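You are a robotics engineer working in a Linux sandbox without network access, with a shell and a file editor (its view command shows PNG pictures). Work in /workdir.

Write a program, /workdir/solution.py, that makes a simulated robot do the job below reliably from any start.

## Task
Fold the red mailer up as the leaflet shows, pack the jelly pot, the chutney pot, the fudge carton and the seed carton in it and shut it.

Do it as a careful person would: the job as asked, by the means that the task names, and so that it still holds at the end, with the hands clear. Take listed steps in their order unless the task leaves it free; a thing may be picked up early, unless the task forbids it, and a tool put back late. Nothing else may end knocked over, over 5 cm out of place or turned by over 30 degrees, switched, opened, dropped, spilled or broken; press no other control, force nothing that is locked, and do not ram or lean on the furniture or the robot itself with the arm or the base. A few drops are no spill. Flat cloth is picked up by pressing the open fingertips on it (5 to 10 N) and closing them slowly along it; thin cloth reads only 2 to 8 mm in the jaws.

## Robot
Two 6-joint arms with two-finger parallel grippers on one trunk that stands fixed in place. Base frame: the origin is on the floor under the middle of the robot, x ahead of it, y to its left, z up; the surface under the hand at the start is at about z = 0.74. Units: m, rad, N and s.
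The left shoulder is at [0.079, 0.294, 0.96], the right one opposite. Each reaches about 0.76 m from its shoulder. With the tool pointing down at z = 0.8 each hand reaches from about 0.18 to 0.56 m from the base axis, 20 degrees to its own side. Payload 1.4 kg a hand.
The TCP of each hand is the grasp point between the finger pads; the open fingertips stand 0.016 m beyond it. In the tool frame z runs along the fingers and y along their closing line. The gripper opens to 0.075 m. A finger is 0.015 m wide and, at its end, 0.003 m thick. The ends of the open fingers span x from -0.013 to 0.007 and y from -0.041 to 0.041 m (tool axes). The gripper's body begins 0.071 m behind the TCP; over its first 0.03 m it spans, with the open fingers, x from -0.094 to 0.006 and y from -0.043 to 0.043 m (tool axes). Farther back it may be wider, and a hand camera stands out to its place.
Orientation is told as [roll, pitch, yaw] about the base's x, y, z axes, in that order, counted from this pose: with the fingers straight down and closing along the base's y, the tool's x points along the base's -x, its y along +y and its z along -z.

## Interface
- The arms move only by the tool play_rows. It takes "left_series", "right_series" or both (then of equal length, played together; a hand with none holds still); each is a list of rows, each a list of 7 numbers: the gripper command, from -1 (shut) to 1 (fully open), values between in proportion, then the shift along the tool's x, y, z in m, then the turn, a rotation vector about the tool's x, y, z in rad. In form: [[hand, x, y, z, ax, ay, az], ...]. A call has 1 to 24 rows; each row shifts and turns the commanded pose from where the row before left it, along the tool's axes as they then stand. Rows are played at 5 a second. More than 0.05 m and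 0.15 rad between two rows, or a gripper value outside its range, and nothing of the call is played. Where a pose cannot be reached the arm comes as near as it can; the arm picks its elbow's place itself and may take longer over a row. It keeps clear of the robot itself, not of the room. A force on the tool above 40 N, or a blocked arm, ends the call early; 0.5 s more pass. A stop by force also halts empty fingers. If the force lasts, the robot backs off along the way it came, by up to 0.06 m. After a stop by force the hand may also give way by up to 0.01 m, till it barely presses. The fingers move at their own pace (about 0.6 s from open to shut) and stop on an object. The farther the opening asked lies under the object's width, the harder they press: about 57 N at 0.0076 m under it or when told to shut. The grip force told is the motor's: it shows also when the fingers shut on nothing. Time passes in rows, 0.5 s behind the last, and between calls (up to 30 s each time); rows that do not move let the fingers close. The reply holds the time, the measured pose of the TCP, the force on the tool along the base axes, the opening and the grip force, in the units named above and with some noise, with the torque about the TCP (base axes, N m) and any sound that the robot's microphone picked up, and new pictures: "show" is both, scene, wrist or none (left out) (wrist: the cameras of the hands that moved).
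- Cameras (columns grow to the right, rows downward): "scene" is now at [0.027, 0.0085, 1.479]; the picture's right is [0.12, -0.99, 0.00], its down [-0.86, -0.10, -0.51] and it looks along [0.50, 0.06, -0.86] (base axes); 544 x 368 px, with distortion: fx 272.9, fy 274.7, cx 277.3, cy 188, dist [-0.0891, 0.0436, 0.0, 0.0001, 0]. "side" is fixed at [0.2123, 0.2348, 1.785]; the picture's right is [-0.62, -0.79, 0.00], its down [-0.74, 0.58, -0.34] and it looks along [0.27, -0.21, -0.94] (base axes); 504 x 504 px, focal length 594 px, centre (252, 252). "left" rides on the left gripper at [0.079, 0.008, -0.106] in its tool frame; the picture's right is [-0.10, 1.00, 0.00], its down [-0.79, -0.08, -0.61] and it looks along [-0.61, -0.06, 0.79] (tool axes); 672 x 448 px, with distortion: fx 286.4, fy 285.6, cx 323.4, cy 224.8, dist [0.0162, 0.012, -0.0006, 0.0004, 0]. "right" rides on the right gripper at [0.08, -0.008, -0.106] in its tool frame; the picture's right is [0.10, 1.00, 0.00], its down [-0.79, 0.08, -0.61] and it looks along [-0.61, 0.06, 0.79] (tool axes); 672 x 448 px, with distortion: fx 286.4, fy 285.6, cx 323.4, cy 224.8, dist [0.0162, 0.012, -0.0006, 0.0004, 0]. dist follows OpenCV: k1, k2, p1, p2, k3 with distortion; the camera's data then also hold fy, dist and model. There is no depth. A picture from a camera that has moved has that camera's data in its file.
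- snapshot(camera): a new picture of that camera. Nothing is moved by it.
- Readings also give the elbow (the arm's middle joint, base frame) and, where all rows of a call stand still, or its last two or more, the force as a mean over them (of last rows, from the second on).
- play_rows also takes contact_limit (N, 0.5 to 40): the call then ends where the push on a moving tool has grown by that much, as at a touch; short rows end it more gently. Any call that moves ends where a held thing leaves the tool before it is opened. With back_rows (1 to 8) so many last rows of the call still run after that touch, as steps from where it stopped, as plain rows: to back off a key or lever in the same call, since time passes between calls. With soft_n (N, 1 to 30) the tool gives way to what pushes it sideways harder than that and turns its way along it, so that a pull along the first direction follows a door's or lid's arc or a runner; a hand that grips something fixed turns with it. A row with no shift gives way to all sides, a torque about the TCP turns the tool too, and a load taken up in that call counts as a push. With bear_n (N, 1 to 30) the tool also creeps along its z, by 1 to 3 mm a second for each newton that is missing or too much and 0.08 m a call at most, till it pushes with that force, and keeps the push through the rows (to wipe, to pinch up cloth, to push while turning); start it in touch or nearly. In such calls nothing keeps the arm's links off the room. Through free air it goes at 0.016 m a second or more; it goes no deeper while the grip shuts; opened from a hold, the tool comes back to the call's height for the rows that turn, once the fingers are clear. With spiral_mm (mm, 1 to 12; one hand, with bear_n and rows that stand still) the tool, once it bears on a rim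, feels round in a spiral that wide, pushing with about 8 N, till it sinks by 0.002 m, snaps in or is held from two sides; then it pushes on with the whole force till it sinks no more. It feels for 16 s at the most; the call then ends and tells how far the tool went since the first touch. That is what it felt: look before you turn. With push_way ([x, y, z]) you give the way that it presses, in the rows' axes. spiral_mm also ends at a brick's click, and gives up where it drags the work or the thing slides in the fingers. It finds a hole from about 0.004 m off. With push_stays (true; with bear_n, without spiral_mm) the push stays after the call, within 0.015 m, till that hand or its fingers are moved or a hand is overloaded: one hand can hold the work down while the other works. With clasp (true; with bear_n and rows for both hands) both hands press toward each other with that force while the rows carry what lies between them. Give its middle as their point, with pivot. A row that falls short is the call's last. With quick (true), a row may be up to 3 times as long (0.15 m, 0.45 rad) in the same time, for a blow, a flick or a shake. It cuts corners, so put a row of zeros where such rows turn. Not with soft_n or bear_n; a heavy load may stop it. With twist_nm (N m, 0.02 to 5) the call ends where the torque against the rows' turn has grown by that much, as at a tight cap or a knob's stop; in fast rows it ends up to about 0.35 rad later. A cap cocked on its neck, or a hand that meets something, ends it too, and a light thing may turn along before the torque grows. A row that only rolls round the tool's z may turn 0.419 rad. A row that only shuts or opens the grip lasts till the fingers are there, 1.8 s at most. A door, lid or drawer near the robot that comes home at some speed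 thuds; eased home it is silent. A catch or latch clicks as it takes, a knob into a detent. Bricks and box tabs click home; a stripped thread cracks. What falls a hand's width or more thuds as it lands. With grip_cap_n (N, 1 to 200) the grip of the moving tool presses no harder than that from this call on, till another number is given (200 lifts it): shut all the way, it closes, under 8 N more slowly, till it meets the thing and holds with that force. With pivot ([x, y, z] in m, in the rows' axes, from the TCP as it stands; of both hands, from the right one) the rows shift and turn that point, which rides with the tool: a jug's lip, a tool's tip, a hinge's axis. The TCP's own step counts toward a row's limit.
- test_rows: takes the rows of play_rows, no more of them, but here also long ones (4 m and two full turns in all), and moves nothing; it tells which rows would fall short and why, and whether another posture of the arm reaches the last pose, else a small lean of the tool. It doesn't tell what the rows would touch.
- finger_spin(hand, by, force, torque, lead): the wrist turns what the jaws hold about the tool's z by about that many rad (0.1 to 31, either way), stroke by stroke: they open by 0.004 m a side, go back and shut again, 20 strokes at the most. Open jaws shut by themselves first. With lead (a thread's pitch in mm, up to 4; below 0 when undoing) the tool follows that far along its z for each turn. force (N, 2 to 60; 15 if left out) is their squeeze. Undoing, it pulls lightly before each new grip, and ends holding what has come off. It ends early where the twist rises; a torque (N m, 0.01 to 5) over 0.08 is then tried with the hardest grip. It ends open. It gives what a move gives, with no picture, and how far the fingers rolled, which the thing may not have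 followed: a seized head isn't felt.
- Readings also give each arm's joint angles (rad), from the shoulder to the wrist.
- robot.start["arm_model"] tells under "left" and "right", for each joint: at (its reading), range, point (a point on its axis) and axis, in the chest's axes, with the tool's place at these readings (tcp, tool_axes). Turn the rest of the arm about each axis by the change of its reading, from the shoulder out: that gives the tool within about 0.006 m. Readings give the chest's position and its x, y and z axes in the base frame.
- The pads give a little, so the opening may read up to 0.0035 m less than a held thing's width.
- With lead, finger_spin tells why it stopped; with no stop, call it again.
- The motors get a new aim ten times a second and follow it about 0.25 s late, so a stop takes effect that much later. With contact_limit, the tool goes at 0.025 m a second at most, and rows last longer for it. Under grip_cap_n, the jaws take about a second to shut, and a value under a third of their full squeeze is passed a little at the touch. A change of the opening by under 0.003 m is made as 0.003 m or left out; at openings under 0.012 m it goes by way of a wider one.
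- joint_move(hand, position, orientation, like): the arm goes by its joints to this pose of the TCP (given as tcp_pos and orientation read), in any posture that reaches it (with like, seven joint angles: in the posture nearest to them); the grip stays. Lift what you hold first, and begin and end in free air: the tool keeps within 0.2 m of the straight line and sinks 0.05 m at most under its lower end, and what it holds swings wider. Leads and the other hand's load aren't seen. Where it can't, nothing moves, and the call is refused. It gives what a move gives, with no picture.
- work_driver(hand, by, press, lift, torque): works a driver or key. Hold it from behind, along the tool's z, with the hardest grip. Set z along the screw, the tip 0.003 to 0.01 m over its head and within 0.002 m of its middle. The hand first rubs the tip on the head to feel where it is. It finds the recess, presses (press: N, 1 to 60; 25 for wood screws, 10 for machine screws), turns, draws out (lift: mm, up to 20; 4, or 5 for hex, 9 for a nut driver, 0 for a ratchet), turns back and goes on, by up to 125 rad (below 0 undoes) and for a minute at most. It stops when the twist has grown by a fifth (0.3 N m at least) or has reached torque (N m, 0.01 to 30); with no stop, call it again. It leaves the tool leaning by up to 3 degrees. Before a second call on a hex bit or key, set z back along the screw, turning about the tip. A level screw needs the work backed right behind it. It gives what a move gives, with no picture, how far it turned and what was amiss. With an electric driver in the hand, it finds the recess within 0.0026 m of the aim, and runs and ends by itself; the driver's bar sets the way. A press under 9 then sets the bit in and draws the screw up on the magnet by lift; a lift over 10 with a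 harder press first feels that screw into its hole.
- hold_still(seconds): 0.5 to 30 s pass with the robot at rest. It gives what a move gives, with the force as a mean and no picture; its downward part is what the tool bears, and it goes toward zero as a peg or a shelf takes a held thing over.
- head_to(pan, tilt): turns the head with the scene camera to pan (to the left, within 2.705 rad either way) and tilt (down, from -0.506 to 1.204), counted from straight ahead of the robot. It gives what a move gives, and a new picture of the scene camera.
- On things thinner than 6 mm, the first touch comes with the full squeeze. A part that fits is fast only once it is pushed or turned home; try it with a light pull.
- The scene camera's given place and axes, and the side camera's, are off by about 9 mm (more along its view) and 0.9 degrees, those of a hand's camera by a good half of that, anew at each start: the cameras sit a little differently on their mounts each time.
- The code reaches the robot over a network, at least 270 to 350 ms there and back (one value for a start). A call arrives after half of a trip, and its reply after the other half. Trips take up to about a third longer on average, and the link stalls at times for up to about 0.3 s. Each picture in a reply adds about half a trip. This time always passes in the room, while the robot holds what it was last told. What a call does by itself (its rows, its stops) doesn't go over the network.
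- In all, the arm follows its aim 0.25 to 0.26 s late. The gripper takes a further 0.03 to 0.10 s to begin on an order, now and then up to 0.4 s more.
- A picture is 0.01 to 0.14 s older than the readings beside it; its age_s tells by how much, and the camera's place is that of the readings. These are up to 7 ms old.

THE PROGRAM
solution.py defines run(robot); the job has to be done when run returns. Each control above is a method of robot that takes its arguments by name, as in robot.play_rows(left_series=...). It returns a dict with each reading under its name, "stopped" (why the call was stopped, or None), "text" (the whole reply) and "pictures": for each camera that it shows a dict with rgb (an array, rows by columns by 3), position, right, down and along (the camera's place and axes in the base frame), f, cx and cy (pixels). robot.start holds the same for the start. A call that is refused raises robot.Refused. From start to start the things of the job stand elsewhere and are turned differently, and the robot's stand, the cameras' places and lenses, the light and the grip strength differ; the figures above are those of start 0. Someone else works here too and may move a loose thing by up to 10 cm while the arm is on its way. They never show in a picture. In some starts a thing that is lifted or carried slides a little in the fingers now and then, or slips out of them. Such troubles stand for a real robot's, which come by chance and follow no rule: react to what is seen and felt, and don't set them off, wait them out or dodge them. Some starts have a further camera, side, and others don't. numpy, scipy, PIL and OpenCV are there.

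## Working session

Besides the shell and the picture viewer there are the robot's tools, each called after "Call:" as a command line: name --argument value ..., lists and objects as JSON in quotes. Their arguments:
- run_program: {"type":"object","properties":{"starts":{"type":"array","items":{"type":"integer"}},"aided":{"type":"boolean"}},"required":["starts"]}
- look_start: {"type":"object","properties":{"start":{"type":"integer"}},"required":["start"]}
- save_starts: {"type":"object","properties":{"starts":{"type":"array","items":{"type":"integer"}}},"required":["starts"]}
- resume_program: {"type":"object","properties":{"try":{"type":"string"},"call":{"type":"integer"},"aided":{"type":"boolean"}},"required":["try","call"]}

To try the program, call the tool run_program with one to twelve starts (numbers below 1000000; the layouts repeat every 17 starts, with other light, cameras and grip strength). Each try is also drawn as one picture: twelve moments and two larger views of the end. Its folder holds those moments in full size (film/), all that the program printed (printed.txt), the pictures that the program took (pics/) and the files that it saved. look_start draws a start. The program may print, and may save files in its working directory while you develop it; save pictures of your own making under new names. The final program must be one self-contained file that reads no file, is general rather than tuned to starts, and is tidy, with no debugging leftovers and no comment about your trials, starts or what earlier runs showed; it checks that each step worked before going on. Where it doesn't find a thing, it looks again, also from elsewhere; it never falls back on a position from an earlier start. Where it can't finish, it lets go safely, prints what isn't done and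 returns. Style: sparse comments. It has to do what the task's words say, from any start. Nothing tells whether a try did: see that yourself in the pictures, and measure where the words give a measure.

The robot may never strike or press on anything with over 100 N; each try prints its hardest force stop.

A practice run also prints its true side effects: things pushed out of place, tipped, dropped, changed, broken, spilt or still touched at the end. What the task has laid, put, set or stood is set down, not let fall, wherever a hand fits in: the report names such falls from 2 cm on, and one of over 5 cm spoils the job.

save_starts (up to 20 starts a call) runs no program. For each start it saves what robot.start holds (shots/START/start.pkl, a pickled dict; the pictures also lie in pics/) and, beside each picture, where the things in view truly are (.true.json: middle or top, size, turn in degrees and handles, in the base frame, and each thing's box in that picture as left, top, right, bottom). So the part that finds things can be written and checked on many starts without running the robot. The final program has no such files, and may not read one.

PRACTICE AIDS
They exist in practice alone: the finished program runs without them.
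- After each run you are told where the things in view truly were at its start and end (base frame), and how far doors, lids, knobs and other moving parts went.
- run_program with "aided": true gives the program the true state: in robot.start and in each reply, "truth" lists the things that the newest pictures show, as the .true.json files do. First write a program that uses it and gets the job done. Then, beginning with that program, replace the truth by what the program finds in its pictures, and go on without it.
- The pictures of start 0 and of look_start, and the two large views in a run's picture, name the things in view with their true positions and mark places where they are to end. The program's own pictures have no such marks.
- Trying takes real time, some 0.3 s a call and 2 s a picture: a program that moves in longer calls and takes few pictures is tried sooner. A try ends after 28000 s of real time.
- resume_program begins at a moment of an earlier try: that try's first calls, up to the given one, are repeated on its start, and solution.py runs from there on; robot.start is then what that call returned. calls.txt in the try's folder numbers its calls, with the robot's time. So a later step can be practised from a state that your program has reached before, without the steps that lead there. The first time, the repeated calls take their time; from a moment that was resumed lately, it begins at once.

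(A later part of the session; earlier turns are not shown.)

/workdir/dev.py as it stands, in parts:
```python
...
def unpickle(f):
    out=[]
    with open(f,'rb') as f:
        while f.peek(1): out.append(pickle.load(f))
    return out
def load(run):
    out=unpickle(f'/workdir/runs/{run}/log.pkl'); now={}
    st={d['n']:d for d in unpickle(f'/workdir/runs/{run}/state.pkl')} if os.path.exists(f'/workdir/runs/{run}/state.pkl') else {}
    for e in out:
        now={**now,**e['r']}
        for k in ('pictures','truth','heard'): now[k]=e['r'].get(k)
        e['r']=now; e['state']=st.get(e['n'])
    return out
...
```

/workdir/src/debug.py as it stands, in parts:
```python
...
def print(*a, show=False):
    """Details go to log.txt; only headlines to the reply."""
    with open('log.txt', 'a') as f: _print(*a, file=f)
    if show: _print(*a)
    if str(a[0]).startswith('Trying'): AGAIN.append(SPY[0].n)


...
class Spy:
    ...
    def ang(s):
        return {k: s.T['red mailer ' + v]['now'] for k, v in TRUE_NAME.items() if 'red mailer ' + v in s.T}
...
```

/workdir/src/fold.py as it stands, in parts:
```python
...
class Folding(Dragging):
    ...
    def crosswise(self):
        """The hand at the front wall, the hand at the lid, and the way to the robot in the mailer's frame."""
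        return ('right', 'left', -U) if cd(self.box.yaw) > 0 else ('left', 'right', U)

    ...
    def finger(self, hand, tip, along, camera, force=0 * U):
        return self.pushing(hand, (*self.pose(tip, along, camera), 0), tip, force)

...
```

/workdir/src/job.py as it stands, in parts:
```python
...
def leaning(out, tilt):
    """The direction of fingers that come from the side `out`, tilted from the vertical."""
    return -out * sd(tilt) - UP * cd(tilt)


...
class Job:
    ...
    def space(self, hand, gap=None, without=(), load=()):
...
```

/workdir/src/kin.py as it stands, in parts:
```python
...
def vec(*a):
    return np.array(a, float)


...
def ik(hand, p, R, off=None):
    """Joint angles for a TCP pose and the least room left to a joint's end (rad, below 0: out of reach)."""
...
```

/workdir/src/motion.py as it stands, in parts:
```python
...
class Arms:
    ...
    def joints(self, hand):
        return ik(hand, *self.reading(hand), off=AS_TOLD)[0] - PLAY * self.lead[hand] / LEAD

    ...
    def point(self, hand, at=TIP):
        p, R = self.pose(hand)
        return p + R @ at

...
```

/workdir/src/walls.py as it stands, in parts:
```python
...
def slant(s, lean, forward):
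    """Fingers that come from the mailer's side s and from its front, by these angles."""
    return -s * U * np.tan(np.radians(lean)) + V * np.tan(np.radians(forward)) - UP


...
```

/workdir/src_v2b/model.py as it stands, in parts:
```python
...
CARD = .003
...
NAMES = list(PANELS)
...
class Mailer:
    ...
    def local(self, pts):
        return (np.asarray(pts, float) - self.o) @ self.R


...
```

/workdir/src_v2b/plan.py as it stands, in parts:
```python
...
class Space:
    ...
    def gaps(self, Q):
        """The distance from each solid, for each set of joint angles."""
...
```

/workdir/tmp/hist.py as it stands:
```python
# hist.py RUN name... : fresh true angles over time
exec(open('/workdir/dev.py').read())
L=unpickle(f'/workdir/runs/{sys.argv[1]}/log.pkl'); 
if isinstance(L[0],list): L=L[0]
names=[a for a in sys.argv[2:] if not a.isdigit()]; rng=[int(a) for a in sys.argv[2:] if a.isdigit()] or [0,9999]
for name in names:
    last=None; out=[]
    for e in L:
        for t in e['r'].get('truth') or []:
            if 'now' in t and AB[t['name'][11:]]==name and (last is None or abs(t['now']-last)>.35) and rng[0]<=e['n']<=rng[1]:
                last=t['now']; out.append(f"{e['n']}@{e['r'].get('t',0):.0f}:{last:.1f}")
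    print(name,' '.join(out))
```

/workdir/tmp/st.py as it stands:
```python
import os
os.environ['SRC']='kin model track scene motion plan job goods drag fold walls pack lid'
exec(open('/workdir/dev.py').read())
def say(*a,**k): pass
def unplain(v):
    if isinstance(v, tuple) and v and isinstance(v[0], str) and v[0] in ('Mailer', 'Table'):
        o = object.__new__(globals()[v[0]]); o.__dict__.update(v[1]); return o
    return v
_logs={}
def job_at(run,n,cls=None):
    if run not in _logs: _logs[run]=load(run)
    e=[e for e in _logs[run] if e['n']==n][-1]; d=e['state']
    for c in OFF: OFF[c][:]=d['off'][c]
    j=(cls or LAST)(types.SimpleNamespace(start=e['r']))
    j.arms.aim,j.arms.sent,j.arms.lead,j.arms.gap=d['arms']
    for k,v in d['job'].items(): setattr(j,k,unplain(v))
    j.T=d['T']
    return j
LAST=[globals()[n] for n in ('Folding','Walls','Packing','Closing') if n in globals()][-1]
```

```bash
cd /workdir; ./lg 063_start16 sideL | cut -c1-200; ./lg 063_start4 sideL | head -30
```

```text
== sideL@397
 look#402 d[2 1] y0.2 sh0.66 0s lid=9-6 bearR=88+8 
#407 pinch r[100 30 38] F[0.1 -0 0.4] g2 | M[-1 0 2] y-1 t0 | front=88 fearL=99
#408 ear held r[99 20 29] F[0.1 0.4 -3.7] g2 | M[-1 1 2] y-0 t1 | 
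 look#411 d[0 -0] y-0.9 sh0.68 0s bearR=89+8 
#416 tipped l[-246 1 12] F[-0.2 -0.2 0.4] g0 r[106 19 37] F[-0.8 1.3 -0.9] g2 | M[2 -3 15] y-0 t5 | back=85 outerR=3
#418 down l[-208 1 11] F[1.1 0.4 -0.3] g0 r[101 20 28] F[0.5 -0.3 -2.3] g2 | M[1 -2 2] | back=87 outerR=1 outerL=9 topL=5 innerL=4
 look#421 d[1 1] y-0.2 sh0.62 0s bearR=89+7 
 look#425 d[2 -0] y-0.6 sh0.59 0s bearR=90+8 
#425 upright l[-125 3 90] F[1.8 0.3 -0.2] g40 | M[-2 0 2] y1 t0 | bearR=90 outerL=85
#426 rolled l[-88 1 35] F[-0.4 -1.1 -2.6] g40 | M[-2 -1 1] y2 t0 | fearL=96 outerL=90 topL=99 innerL=30
#427 deep l[-91 1 18] F[0.6 -0.7 -3 ] g27 | M[-1 -1 1] y2 t0 | fearL=93 innerL=59
#428 deep l[-92 -7 11] F[-0.1 -0.2 -3.7] g28 | M[-1 -2 1] y2 t0 | fearL=90 outerL=89 innerL=63
#429 0 0.028 l[-92 -5 11] F[-0 0.5 0.5] g28 | M[-1 -1 2] y2 t0 | 
#430 4 0.022 l[-94 -3 12] F[-0.2 -0.4 1.3] g21 | M[0 0 1] y1 t0 | topL=83 innerL=84
 >>#431 ['stopped in row 2 (left hand): the held thing left the tool; the commanded pose is now the measured one']
#432 9 0.016 l[-96 -3 13] F[0 0.3 -0.1] g16 | M[0 1 2] y1 t0 | topL=73 innerL=100
#433 9 0.011 l[-97 -3 13] F[-0.1 0.3 0.2] g15 | M[0 1 2] y1 t0 | innerL=101
#434 4 0 l[-109 -2 14] F[1.3 0.1 -1.2] g9 | M[-9 1 3] y1 t1 | fearR=96 bearR=88 innerL=108
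#435 0 0 l[-107 0 14] F[0.2 -0.3 0.6] g8 | M[-7 2 2] | innerL=107
 >>#436 ['heard: click, click']
#437 dragged l[-107 1 5] F[-0.9 3 -12.8] g9 | M[-7 1 1] | topL=82 innerL=99
 look#441 d[4 2] y-0.5 sh0.52 1s fearL=90+11 topL=82-28 bearR=88+10 innerL=98+13 
#441 let go l[-106 -40 70] F[-0.4 -2 4.2] g32 | M[-4 -2 2] y1 t0 | 
 look#445 d[2 1] y-0.3 sh0.66 0s fearL=90+15 topL=82-29 bearR=88+9 innerL=98+13 
 >>#449 ['the left forearm leant on something, up to 16 N']
#449 press l[-70 13 56] F[-2.4 -1.4 -15.4] g0 | M[-1 0 2] y-1 t0 | 
 >>#450 ['the left forearm leant on something, up to 16 N']
#450 seated l[-69 14 56] F[-2.5 -1.7 -14.8] g0 | M[-1 0 2] y-1 t0 | 
 >>#451 ['the left forearm leant on something, up to 15 N']
 look#454 d[2 -0] y0.1 sh0.68 1s bearR=88+10 innerL=98+14 
== sideR@455
 look#460 d[2 1] y-0.4 sh0.69 0s fearL=90+15 bearR=88+9 innerL=98+14 
 look#463 d[1 1] y-0.4 sh0.70 0s fearL=90+15 bearR=88+9 innerL=98+13 
#467 pinch l[-101 -13 29] F[-0.1 -0.1 -7.1] g9 | M[-2 -1 2] | front=90 lid=8
 look#469 d[1 -1] y-1.0 sh0.72 0s fearL=90+15 bearR=88+8 innerL=98+12 
#474 tipped l[-106 -16 33] F[0.5 0.6 -0.2] g9 r[247 -1 9] F[-0.7 -0.1 -0.2] g0 | M[-5 -7 12] y0 t5 | 
#476 down l[-105 -15 29] F[0.5 -0.3 -6.4] g9 r[208 -2 7] F[-0.6 0 0.4] g0 | M[-5 -4 2] | outerR=7 topR=4 innerR=3 outerL=90
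 look#479 d[2 1] y-0.3 sh0.62 0s fearL=90+14 topL=82-7 bearR=88+6 innerL=98+11 
 look#483 d[-0 1] y0.3 sh0.67 2s fearL=90+14 topL=82-8 innerL=98+10 
#483 upright r[127 2 86] F[-2.1 0.1 -1.5] g40 |  outerR=83 topR=6 innerR=6
#484 rolled r[88 -2 28] F[1.2 -1 -0.9] g40 |  fearR=93 outerR=89 topR=98 innerR=40
#485 deep r[92 -1 11] F[0.1 -0.4 -1.2] g28 |  fearR=90 innerR=62
#486 0 0.028 r[92 0 11] F[0.2 -0.5 1.8] g28 |  
#487 4 0.022 r[98 1 12] F[-0.4 -0.8 1.2] g22 |  topR=72 innerR=102
#488 9 0.016 r[98 0 11] F[0.7 -1 2.5] g16 |  
#489 9 0.011 r[98 0 10] F[-0.2 -0.2 0 ] g15 |  innerR=104
#490 4 0 r[110 -2 10] F[-1.2 -0.1 -1 ] g9 | M[8 -2 1] | innerR=109
#491 0 0 r[109 -2 11] F[-0.2 -0.3 1.5] g8 | M[8 -2 2] | 
 >>#492 ['heard: click, click']
#493 dragged r[110 -2 3] F[0.7 5.2 -16.4] g9 | M[8 -1 1] | topR=81 innerR=100
 look#497 d[-4 1] y0.0 sh0.52 1s fearL=90+15 topL=82-7 innerL=98+10 
#497 let go r[107 -37 64] F[0.5 -1.9 4.9] g32 | M[4 -1 1] | 
 look#501 d[2 1] y-0.0 sh0.57 0s fearL=90+15 topL=82-6 innerL=98+11 
 >>#503 ['the right forearm leant on something, up to 17 N']
#503 press r[68 12 54] F[2.6 -2 -11.8] g0 | M[-2 -1 1] | 
 >>#504 ['the right forearm leant on something, up to 16 N']
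#504 seated r[68 13 54] F[2.7 -2.1 -11.4] g0 | M[-2 -1 1] | 
 >>#505 ['the right forearm leant on something, up to 16 N']
 look#508 d[2 1] y0.0 sh0.53 1s outerR=90+11 fearL=90+15 innerR=98+8 innerL=98+12 
== pack@509
 look#515 d[-1 1] y-1.0 sh0.54 0s outerR=90+12 innerR=98+8 
#517 leant r[43 117 124] F[-0.4 0 -0.4] g0 | M[2 8 29] y1 t28 | back=89 tuck=-0 innerL=97
 look#521 d[2 -0] y-0.7 sh0.70 0s 
 look#526 d[0 1] y0.1 sh0.58 0s outerR=90+11 bearR=90+6 innerR=98+9 
#528 leant r[43 119 124] F[0.5 -2.4 1.3] g0 | M[1 9 31] y1 t30 | 
 look#532 d[2 -1] y-0.2 sh0.75 0s 
 look#537 d[1 1] y0.2 sh0.65 0s innerR=98+8 
#539 leant r[44 117 126] F[-0.4 0.3 -0.6] g0 | M[0 9 30] y1 t29 | 
 look#543 d[1 -1] y-0.3 sh0.63 0s 
Traceback (most recent call last):
 File "solution.py", line 2022, in stages
 f()
 ~^^
 File "solution.py", line 1802, in pack_all
 self.until(lambda: self.box.ang['lid'] + self.box.ang['back'] < 82, self.lean_lid, 'the lid does not lean back', dict(lid=-15))
 ~~~~~~~~~~^^^^^^^^^^^^^^^^^^^^^^^^^^^^^^^^^^^^^^^^^^^^^^^^^^^^^^^^^^^^^^^^^^^^^^^^^^^^^^^^^^^^^^^^^^^^^^^^^^^^^^^^^^^^^^^^^^^^^
 File "solution.py", line 1032, in until
 raise Trouble(failure)
<run_path>.Trouble: the lid does not lean back

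cal@1 room@58 drag@109 ends@129 turn@255 earsR@274 earsL@334 sideL@397 sideR@455 pack@509 FAILED #543 Trouble('the lid does not lean back') | again [202] wrong [202] t 961 real 1021 front=90 back=89 l
== sideL@404
 look#409 d[-0 1] y-0.1 sh0.72 0s 
#414 pinch r[101 32 38] F[0 -0 0.5] g2 | M[0 -1 2] y-1 t0 | front=88 bearR=90 fearL=99
#415 ear held r[98 21 28] F[0.3 0.1 -3.6] g2 | M[-2 -3 3] y1 t1 | 
 look#418 d[-0 1] y0.1 sh0.70 0s 
#422 tipped l[-244 -1 10] F[-0.9 -0.5 0.9] g0 r[106 17 33] F[-0.3 0.4 0.7] g2 | M[5 -8 13] y-0 t5 | back=88 outerR=3
#424 down l[-205 -2 9] F[-0.6 -0.4 1 ] g0 r[102 20 28] F[0.2 0.4 -3.9] g2 | M[4 -4 3] y1 t1 | back=89 bearR=92 outerR=1 outerL=8 topL=5 innerL=4
 look#427 d[0 1] y-0.3 sh0.60 0s 
 look#431 d[2 0] y-0.7 sh0.72 3s topL=-4+10 innerL=-6-9 
#431 upright l[-154 6 78] F[5.5 0.4 -0.9] g40 | M[-2 0 2] y1 t0 | fearR=104 bearR=97 outerL=74 topL=-4 innerL=-6 wingL=-2
#432 rolled l[-151 -20 19] F[6.6 -1.1 2.9] g39 | M[45 -12 1] y11 t0 | back=92 fearR=111 bearR=115 outerL=47 topL=24 innerL=25
#433 deep l[-152 -14 11] F[7.4 -0.7 3.5] g28 | M[49 -11 1] y10 t0 | outerL=56 topL=14 innerL=15
#434 0 0.028 l[-152 -13 11] F[7.8 -0.1 4.6] g28 | M[49 -11 1] y10 t0 | 
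#435 4 0.022 l[-142 -10 6] F[6.1 0.1 1.8] g22 | M[49 -11 1] y10 t0 | 
#436 9 0.016 l[-136 -10 3] F[5.2 -0.5 1.6] g16 | M[46 -14 1] y12 t0 | fearR=98
#437 9 0.011 l[-137 -10 3] F[5 -0.4 1.1] g11 | M[45 -15 1] y13 t0 | innerL=13
#438 4 0 l[-145 -11 6] F[4.4 -1.2 6.1] g0 | M[45 -15 1] y13 t0 | 
#439 0 0 l[-155 -7 11] F[6.4 -1.6 6.7] g0 | M[45 -15 2] y13 t0 | outerL=58 topL=13
#441 dragged l[-159 -6 2] F[0 3.5 -12.7] g0 | M[45 -15 2] y13 t0 | outerL=52 topL=18 innerL=18
 look#445 d[3 -13] y-23.2 sh0.28 5s topL=10+9 bearR=124-31 innerL=10-24 WRONG
#445 let go l[-195 70 61] F[2.2 -1.1 2.2] g32 |  bearR=124 topL=10 innerL=10 wingL=0
 look#448 d[-0 3] y0.2 sh0.71 1s topL=10+9 innerL=10-9 
Trying again: the left hand finds no free way
 at roll:1745 raise_side_again:1683 travel:985
 look#456 d[3 3] y-1.2 sh0.47 6s 
 look#459 d[3 2] y0.0 sh0.40 2s bearR=88+37 back=80+8 WRONG
#464 pinch r[101 21 28] F[0 1.9 -2.6] g2 | M[-2 -2 2] y-1 t0 | back=80 lid=1 fearR=91 bearR=89 wingL=-1
#465 ear held r[100 20 29] F[0.1 2.8 -7.4] g2 | M[-1 -1 3] y-2 t1 | 
 look#467 d[2 1] y1.2 sh0.67 0s fearR=91+7 
 look#472 d[0 2] y0.6 sh0.49 2s topL=7+60 innerL=8+84 fearR=91+7 
```

```bash
cd /workdir; ./lg 063_start3 ends turn | grep -n "" | sed -n '12,48p'; ./lg 063_start3 room drag; ./lg 063_start11 room drag; python3 tmp/hist.py 052_start9 lid; python3 tmp/hist.py 055_start9 lid | cut -c1-300
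```

```text
12:#205 tipped l[-2 202 44] F[0.1 0.6 0.6] g0 r[-22 -153 11] F[0.5 2.7 -1.8] g0 | M[2 12 36] y-0 t34 | back=33 lid=9
13: look#210 d[-3 -1] y-0.4 sh0.50 1s 
14: look#214 d[-3 -1] y-0.5 sh0.56 0s 
15:#218 press l[-25 6 0] F[-0 0.6 -15.5] g0 | M[4 2 1] | front=28 back=31 tuck=1
16: look#221 d[-3 -2] y-0.1 sh0.45 3s 
17:#223 front 35 [-22 -100 15] r[-20 -104 11] F[-0.4 2.9 -0.2] g0 | M[3 2 1] | front=22
18:#224 front 52 [-22 -92 26] r[-21 -95 26] F[-0.7 5.8 1.7] g0 | M[3 2 1] | front=39
19:#225 front 69 [-22 -82 34] r[-21 -81 37] F[-1.1 6.2 1.2] g0 | M[3 2 1] | front=60
20:#226 front 86 [-22 -69 39] r[-21 -67 42] F[-1.7 4.8 -0.1] g0 | M[3 2 1] | front=80
21:#227 front 103 [-22 -56 40] r[-27 -57 37] F[-0.3 5.6 -0.6] g0 | M[3 2 1] | front=94
22:#228 front 121 [-22 -42 37] r[-26 -45 32] F[0 6.3 -2.1] g0 | M[3 2 1] | front=114
23:#229 front 138 [-22 -31 31] r[-25 -35 26] F[0.7 7.6 -4 ] g0 | M[3 2 1] | front=135
24:#230 front 152 [-22 -23 23] r[-26 -33 24] F[2.3 13.7 -7.9] g0 | M[3 2 1] | front=139 fearR=-7 fearL=-7
25: >>#231 ['stopped in row 1 (left hand): the force on the tool passed its limit at 40 N (the readings are from after the stop); the commanded pose is now the mea']
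26:Trying again: stopped in row 1 (left hand): the force on the tool passed its limit at 40 N (the readings are from after the stop)
27: at front_wall:1483 bend:1402 push_flap:1395 move:779 play:761
28: look#239 d[0 -1] y0.5 sh0.65 4s 
29: look#245 d[-1 -1] y0.3 sh0.77 0s fearR=-0-29 WRONG
30:#248 press l[-25 7 1] F[0.1 -0.2 -16.5] g0 |  front=75 fearR=-0 fearL=-0
31: look#251 d[-1 -2] y0.2 sh0.76 0s 
32:#253 front 35 [-22 -99 24] r[-25 -98 23] F[-0.4 -1.8 1.1] g0 | M[1 2 1] | 
33:#254 front 52 [-22 -90 35] r[-23 -90 35] F[-0.7 -1.5 0.7] g0 | M[1 2 1] | 
34:#255 front 69 [-22 -80 43] r[-23 -79 42] F[-0.3 -0.9 0.4] g0 | M[1 2 1] | 
35:#256 front 86 [-22 -67 47] r[-23 -66 46] F[-0.3 0.3 0.2] g0 | M[1 2 1] | front=83
36:#257 front 103 [-22 -53 47] r[-21 -53 46] F[-0.2 1.8 0.5] g0 | M[1 2 1] | front=99
37:#258 front 121 [-22 -40 43] r[-21 -38 41] F[-0.8 0.7 -0.2] g0 | M[1 2 1] | front=119
38:#259 front 138 [-22 -29 36] r[-21 -29 35] F[-0.1 2.3 -2.3] g0 | M[1 2 1] | front=132
39:#260 front 152 [-22 -21 28] r[-21 -26 31] F[-0.2 4.9 -5.4] g0 | M[1 2 1] | front=137 fearR=-5 fearL=-5
40:#261 front 152 [-22 -21 28] r[-21 -24 28] F[-0.3 6.8 -9.2] g0 | M[1 2 1] | front=142 fearR=-14 fearL=-14
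41:#262 front 152 [-22 -21 28] r[-21 -23 27] F[-0.5 6.9 -9.4] g0 | M[1 2 1] | front=144 fearR=-19 fearL=-19
42:#263 held r[-21 -22 26] F[-0.5 5.6 -8.3] g0 | M[1 2 1] | front=146 fearR=-26 fearL=-26
43: look#269 d[-2 -1] y0.2 sh0.74 0s fearL=-12+7 
44:Trying again: the right hand finds no free way
45: at raise_back_wall:1495 press:1372 approach:1046 travel:985
46: look#277 d[1 -10] y3.8 sh0.35 3s base=31-30 WRONG
47: look#281 d[12 0] y0.1 sh0.32 2s back=30-18 WRONG
48:#284 press r[-1 8 0] F[-0.2 -0.3 -12.7] g0 |  front=86 lid=8 fearR=-12 fearL=-12
== room@58
blank 0.7339622641509433
seed carton miss 0.16167775 [-0.001 -0.001 0 ] -2 43 20
#67 gripped r[48 -285 7] F[-0.1 0.1 0 ] g38 |  
seed carton in hand 0.31919542 [-0.005 0.003 0 ]
#73 down r[-6 -389 7] F[1.6 -1 -5.5] g38 |  
blank 0.7226415094339622
fudge carton miss 0.082505345 [-0.003 0 0 ] 2 49 20
#83 gripped r[-36 -263 4] F[0.2 -0.3 -1.7] g34 |  
 >>#84 ['stopped in row 3 (right hand): the held thing left the tool; the commanded pose is now the measured one']
Trying again: stopped in row 3 (right hand): the held thing left the tool
 at <lambda>:1254 park:1239 take:1176 move:779 play:761
 look#91 d[0 0] y0.1 sh0.73 0s 
blank 0.7226415094339622
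fudge carton miss 0.08511269 [-0.003 -0.003 0 ] 2 49 20
#100 gripped r[-51 -253 7] F[0.4 0.3 -1.2] g34 |  
fudge carton in hand 0.16249591 [-0.002 0.002 0 ]
#106 down r[-89 -449 8] F[1 -1.1 -3.7] g34 |  
blank 0.7226415094339622
chutney pot miss 0.10338175 [0 0.003 0 ] 0 -7.468100748425153 10
#118 gripped l[30 331 12] F[-0 0.1 -0.4] g43 |  
chutney pot in hand 0.24374336 [-0.004 -0.002 0 ]
#123 down l[132 503 14] F[0.6 0.3 -2.8] g43 |  
blank 0.720754716981132
jelly pot miss 0.13172787 [-0.004 0 0 ] 0 -5.095231191904531 -30
#134 gripped l[-87 323 11] F[0.6 -0.3 1 ] g44 |  
jelly pot in hand 0.15579659 [0.001 0.001 0 ]
#139 down l[28 561 14] F[0.8 0.3 0.2] g44 |  
blank 0.7283018867924528
== drag@145
== room@58
blank 0.7716981132075472
jelly pot miss 0.17873663 [-0.004 0 0 ] 0 1.4613100908815053 -30
#65 gripped l[-193 -92 12] F[-0.3 0.7 0.6] g43 |  
jelly pot in hand 0.14945093 [-0.001 0.003 0 ]
#70 down l[-356 -14 15] F[-0.8 1.1 1.6] g43 |  
blank 0.7735849056603774
seed carton miss 0.17019731 [0.003 0 0 ] -1 8 0
#81 gripped r[413 -50 4] F[-0.1 0 -0 ] g38 |  
seed carton in hand 0.22069356 [0 0.001 0 ]
#86 down r[564 37 7] F[0.1 0.2 -2.2] g38 |  
blank 0.7811320754716982
chutney pot miss 0.09188771 [0.004 0.004 0 ] 0 -5.304324775522792 20
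#98 gripped l[-137 240 5] F[0.4 -1 3.5] g43 |  
chutney pot in hand 0.37856838 [-0.006 0.011 0 ]
#104 down l[-360 123 12] F[-0.4 1 -3.8] g43 |  
blank 0.7735849056603774
fudge carton miss 0.1419431 [0 0.001 0 ] 4 37 20
#114 gripped r[309 -4 6] F[-0 0.9 -2.5] g34 |  
fudge carton in hand 0.17597395 [0 0 0]
#120 down r[614 -60 10] F[1.2 1.4 -6.2] g34 |  
 >>#121 ['stopped in row 2 (right hand): the force on the tool passed its limit at 40 N (the readings are from after the stop); the commanded pose is now the me']
Trying again: stopped in row 2 (right hand): the force on the tool passed its limit at 40 N (the readings are from after the stop)
 at <lambda>:1254 park:1240 carry:1209 move:779 play:761
 look#128 d[-0 0] y-0.2 sh0.78 0s 
blank 0.7773584905660378
 >>#134 ['heard: thud']
== drag@137
lid 0@697:-1.6 9@719:-0.7 10@721:8.9 11@722:-1.1 12@724:-11.7 13@725:-20.5 14@726:-30.4 16@734:-0.1 17@737:-7.5 23@747:-0.1 24@748:1.1 25@750:-3.4 26@751:-0.1 27@752:1.7 28@756:-5.3 30@766:2.3
lid 1@741:-8.7 8@753:-3.6 9@755:-1.6 10@756:0.1 11@757:3.1 12@759:13.9 13@761:24.6 14@763:43.5 15@764:56.5 16@766:70.7 17@767:69.1 19@771:69.7 21@775:84.5 22@777:91.0
```

```bash
cd /workdir; cat > tmp/m2.py <<'E'
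exec(open('/workdir/tmp/st.py').read())
for run,n in (('063_start0',221),('063_start16',202),('063_start11',232),('063_start14',204)):
    j=job_at(run,n); d=[d for d in unpickle(f'runs/{run}/state.pkl') if d['n']==n][-1]; j.box=unplain(d['job']['box'])
    f,b,near=j.crosswise()
    pose=j.finger(f,vec(0,.01,CARD+.06),leaning(-V,25)-.15*near,near)
    sp=j.space(f,0); q0,q1=j.arms.joints(f),ik(f,*pose[:2])[0]
    names=['top','trunk','n','n']+list(j.goods)+NAMES+['leaf']+['o']*20
    print(run,{k:round(a) for k,a in j.box.ang.items() if abs(a)>2},j.box.local(j.arms.point(f)),j.box.local(j.arms.point(b)))
    for g in sp.gaps(np.array([q0,q1])): print([(names[i],round(g[i]*1e3)) for i in np.argsort(g)[:4]])
    L=load(run); print([(e['n'],t['tilt']) for e in L if n-8<e['n']<n+12 for t in e['r'].get('truth') or [] if t['name']=='red mailer'])
E
python3 tmp/m2.py
```

```text
063_start0 {'front': 88, 'back': 33, 'lid': 8, 'fearR': -13, 'fearL': -15} [-0.02 -0.13  0.06] [-0.03  0.01  0.09]
[('top', 53), ('front', 67), ('base', 88), ('fearL', 98)]
[('o', -20), ('o', -6), ('o', -6), ('o', -1)]
[(214, 0), (215, 0), (216, 0), (217, 0), (218, 0), (219, 0), (220, 0), (221, 0), (222, 0), (223, 0), (224, 32), (225, 32), (226, 32), (227, 32), (228, 32), (229, 32), (230, 32), (231, 32), (232, 32)]
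063_start16 {'front': 88, 'back': 33, 'lid': 7, 'fearL': 15} [ 0.02 -0.13  0.06] [0.03 0.   0.09]
[('top', 53), ('front', 65), ('trunk', 84), ('base', 87)]
[('o', -20), ('o', -6), ('o', -6), ('o', -6)]
[(195, 0), (196, 0), (197, 0), (198, 0), (199, 0), (200, 0), (201, 0), (202, 0), (203, 29), (204, 29), (205, 0), (206, 0), (207, 0), (208, 0), (209, 0), (210, 0), (211, 0), (212, 0), (213, 0)]
063_start11 {'front': 88, 'back': 36, 'lid': 6, 'fearR': -17, 'fearL': 7} [-0.02 -0.13  0.05] [-0.03  0.01  0.09]
[('top', 49), ('front', 70), ('base', 87), ('trunk', 100)]
[('o', -20), ('o', -6), ('o', -6), ('o', -2)]
[(225, 0), (226, 0), (227, 0), (228, 0), (229, 0), (230, 0), (231, 0), (232, 0), (233, 0), (234, 0), (235, 33), (236, 33), (237, 33), (238, 33), (239, 33), (240, 33), (241, 33), (242, 33), (243, 33)]
063_start14 {'front': 89, 'back': 35, 'lid': 7, 'fearR': -21, 'fearL': -10} [-0.02 -0.13  0.05] [-0.03  0.01  0.09]
[('top', 45), ('front', 71), ('base', 85), ('fearL', 103)]
[('o', -20), ('o', -6), ('o', -6), ('o', -3)]
[(197, 0), (198, 0), (199, 0), (200, 0), (201, 0), (202, 0), (203, 0), (204, 0), (205, 0), (206, 0), (207, 32), (208, 32), (209, 32), (210, 32), (211, 32), (212, 32), (213, 32), (214, 32), (215, 32)]
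```

```bash
cd /workdir; cat > tmp/m3.py <<'E'
exec(open('/workdir/dev.py').read())
L=load(sys.argv[1])
for e in L:
    if int(sys.argv[2])<=e['n']<=int(sys.argv[3]) and e['call']!='snapshot':
        r=e['r']; h=sys.argv[4]
        T={t['name']:t for t in r.get('truth') or []}; t=T.get(sys.argv[5]) if len(sys.argv)>5 else None
        print(e['n'],r['t'],np.round(np.array(r[h+'_tcp_pos'])*1e3),np.round(r[h+'_orientation'],2),r[h+'_contact_force'],r[h+'_finger_gap'],r[h+'_finger_force'],np.round(np.degrees(r[h+'_joint angles'])),t and (t['centre'],t['yaw'],t['tilt']))
E
python3 tmp/m3.py 063_start11 113 125 right "fudge carton"; python3 tmp/m3.py 063_start3 80 86 right "fudge carton"
```

```text
113 200.1 [ 340. -198.  757.] [ 0.04 -0.34  0.73] [0.1, 0.3, 2.4] 0.0618 0.1 [ 18.  22.   0. 137.   4.  80. -23.] ([0.343, -0.198, 0.75], 40.0, 0)
114 203.5 [ 339. -197.  757.] [ 0.04 -0.34  0.73] [-0.2, -0.3, 2.0] 0.0338 11.3 [ 18.  22.   0. 137.   4.  80. -22.] ([0.342, -0.197, 0.75], 41.0, 0)
115 205.0 [ 343. -197.  784.] [ 0.03 -0.35  0.73] [-1.1, 0.3, -2.2] 0.0338 10.6 [ 18.  17.   0. 135.  10.  80. -23.] ([0.344, -0.196, 0.776], 42.0, 0)
116 209.1 [ 291. -494.  776.] [ 0.   -0.31 -0.69] [0.4, 0.4, 1.4] 0.0338 11.2 [-40.  19.   0. 134.   9.  89.  -1.] ([0.294, -0.494, 0.767], -40.0, 2)
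117 210.3 [ 291. -498.  776.] [ 0.   -0.32 -0.69] [1.2, -1.1, -1.5] 0.0338 11.5 [-41.  19.   0. 134.   9.  89.  -1.] ([0.293, -0.497, 0.767], -40.0, 1)
118 211.5 [ 294. -498.  779.] [ 0.   -0.33 -0.68] [0.8, -0.7, -1.8] 0.0338 11.9 [-40.  19.   0. 134.   8.  89.  -1.] ([0.295, -0.499, 0.77], -40.0, 1)
120 214.0 [ 294. -498.  758.] [ 0.   -0.34 -0.68] [-3.0, 2.2, 8.7] 0.0338 11.5 [-40.  23.   0. 136.   3.  89.  -1.] ([0.295, -0.499, 0.75], -40.0, 0)
121 215.0 [ 294. -498.  758.] [ 0.   -0.34 -0.68] [0.8, 0.1, 0.3] 0.0427 0.1 [-41.  23.   0. 136.   3.  89.  -1.] ([0.296, -0.499, 0.75], -40.0, 0)
122 216.2 [ 294. -498.  757.] [ 0.   -0.34 -0.68] [-0.1, 0.2, 1.0] 0.0427 0.0 [-41.  23.   0. 136.   3.  89.  -1.] ([0.296, -0.499, 0.75], -40.0, 0)
123 217.5 [ 294. -498.  757.] [ 0.   -0.34 -0.68] [0.4, -0.6, 1.3] 0.0427 0.0 [-41.  23.   0. 136.   3.  89.  -1.] ([0.296, -0.499, 0.75], -40.0, 0)
124 219.5 [ 293. -494.  776.] [ 0.01 -0.31 -0.68] [-0.3, -0.9, -0.6] 0.0331 60.4 [-40.  19.   0. 134.   9.  89.  -1.] ([0.295, -0.496, 0.767], -40.0, 1)
125 220.9 [ 291. -493.  784.] [ 0.02 -0.3  -0.69] [1.0, -0.4, -2.8] 0.0331 59.9 [-41.  17.   0. 133.  12.  89.  -1.] ([0.293, -0.493, 0.776], -40.0, 2)
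81 150.7 [ 351. -336.  803.] [ 0.   -0.38  0.92] [-3.3, 0.7, 1.0] 0.0617 0.1 [-11.  14.   0. 132.  24.  71. -61.] ([0.351, -0.333, 0.75], -131.0, 0)
82 152.3 [ 353. -335.  760.] [ 0.   -0.38  0.92] [-0.1, 0.1, 2.1] 0.0617 0.0 [-10.  22.   0. 134.  13.  71. -61.] ([0.351, -0.333, 0.75], -131.0, 0)
83 155.8 [ 352. -334.  759.] [ 0.   -0.38  0.92] [0.0, -0.4, 1.3] 0.0338 12.2 [-10.  22.   0. 135.  13.  71. -61.] ([0.351, -0.333, 0.75], -131.0, 0)
84 157.9 [ 355. -336.  785.] [-0.01 -0.38  0.92] [-2.6, 1.5, -0.4] 0.0194 0.1 [-10.  17.   0. 133.  19.  71. -61.] ([0.352, -0.334, 0.75], -130.0, 0)
85 159.2 [ 355. -336.  785.] [-0.01 -0.38  0.92] [-0.2, 0.7, 1.0] 0.0 21.7 [-10.  17.   0. 133.  19.  71. -61.] ([0.352, -0.334, 0.75], -130.0, 0)
86 160.4 [ 355. -336.  785.] [-0.01 -0.38  0.92] [-0.1, 0.7, 0.0] 0.0 21.5 [-10.  17.   0. 133.  19.  71. -61.] ([0.352, -0.334, 0.75], -130.0, 0)
```

View /workdir/runs/063_start16/film.png

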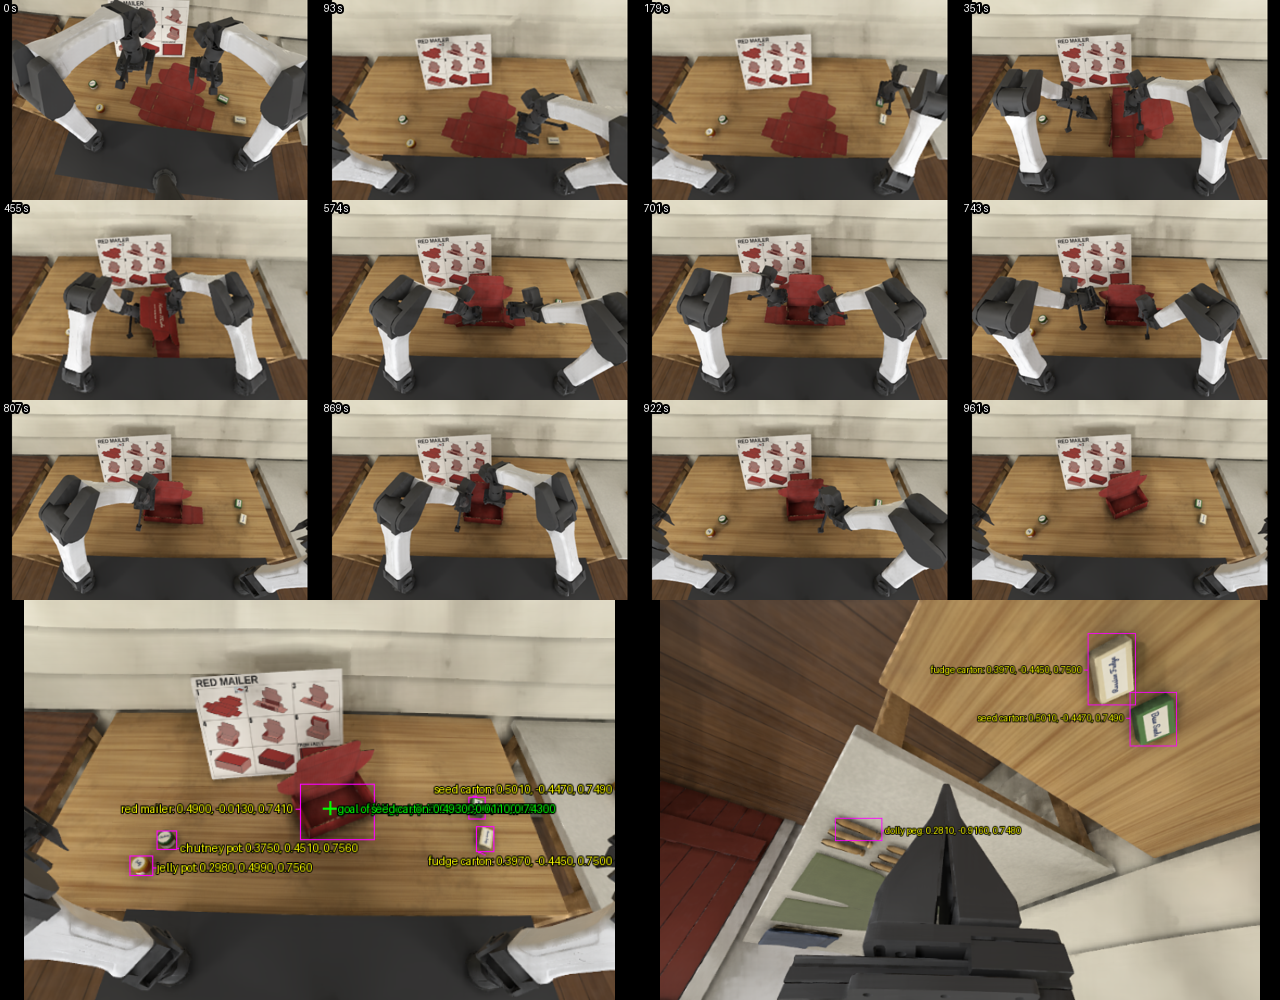

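```bash
cd /workdir; cat > tmp/m2.py <<'E'
exec(open('/workdir/tmp/st.py').read())
j=job_at('063_start16',445)
names=['top','trunk','n','n']+list(j.goods)+NAMES+['leaf']+['o']*20
for lid in (8,-15):
  j.box.ang.update(lid=lid,topL=82,innerL=98)
  for lean,fw,cam in ((0,0,'out'),(0,15,'out'),(15,0,'out'),(15,15,'out'),(30,10,'out'),(0,28,'front'),(-10,28,'front'),(55,0,'out')):
    pose=j.finger('left',vec(-.0955,-.012,.0625),slant(-1,lean,fw),-U if cam=='out' else -V)
    q,room=ik('left',*pose[:2]); g=j.space('left',0).gaps(q[None])[0]
    print(lid,lean,fw,cam,round(room,2),[(names[i],round(g[i]*1e3)) for i in np.argsort(g)[:8] if names[i] not in('topL','innerL','outerL','fearL','bearL')][:3])
E
python3 tmp/m2.py; grep -n "def press_top\|def seat" -A14 src_v1/walls.py src_v2b/walls.py | head -50; grep -h "leant\|press\|seat" runs/044_start9/log.txt | head
```

```text
8 0 0 out 0.58 [('lid', 4), ('tuck', 5), ('wingL', 6)]
8 0 15 out 0.95 [('wingL', 28), ('lid', 28), ('tuck', 31)]
8 15 0 out 0.78 [('tuck', 1), ('lid', 5), ('wingL', 5)]
8 15 15 out 1.03 [('wingL', 28), ('lid', 29), ('tuck', 31)]
8 30 10 out 0.94 [('wingL', 21), ('lid', 22), ('tuck', 23)]
8 0 28 front 1.07 [('lid', -2), ('tuck', -1), ('wingL', 5)]
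8 -10 28 front 1.08 [('lid', -2), ('tuck', 0), ('wingL', 6)]
8 55 0 out 0.62 [('wingL', 5), ('tuck', 9), ('lid', 13)]
-15 0 0 out 0.58 [('o', 32), ('wingL', 39), ('lid', 39)]
-15 0 15 out 0.95 [('o', 33), ('front', 38), ('o', 44)]
-15 15 0 out 0.78 [('wingL', 38), ('lid', 41), ('front', 41)]
-15 15 15 out 1.03 [('front', 38), ('o', 54), ('base', 55)]
-15 30 10 out 0.94 [('front', 39), ('wingL', 48), ('base', 54)]
-15 0 28 front 1.07 [('front', 34), ('wingL', 39), ('lid', 40)]
-15 -10 28 front 1.08 [('front', 33), ('lid', 36), ('wingL', 39)]
-15 55 0 out 0.62 [('wingL', 35), ('front', 39), ('top', 41)]
src_v2b/walls.py:172:    def seat(self, hand):
src_v2b/walls.py-173-        """Presses the tabs home with the back of a finger on the wall's top."""
src_v2b/walls.py-174-        s, _ = side_of(hand)
src_v2b/walls.py-175-        self.hold(hand, vec(s * .083, 0, .0625), slant(s, 55, 0), -V, force=19)
src_v2b/walls.py-176-        self.wait(1)
src_v2b/walls.py-177-        say(self, 'seated', [hand])  #D
src_v2b/walls.py-178-        self.release(hand, .03)
src_v2b/walls.py-179-
src_v2b/walls.py-180-    def side_wall(self, hand):
src_v2b/walls.py-181-        a, (_, letter) = self.arms, side_of(hand)
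src_v2b/walls.py-182-        clicks = a.clicks
src_v2b/walls.py-183-
src_v2b/walls.py-184-        def roll():
src_v2b/walls.py-185-            self.right_back_wall(hand)
src_v2b/walls.py-186-            (self.raise_side if self.box.ang['outer' + letter] < 22 else self.raise_side_again)(hand)grep: runs/044_start9/log.txt: No such file or directory
```

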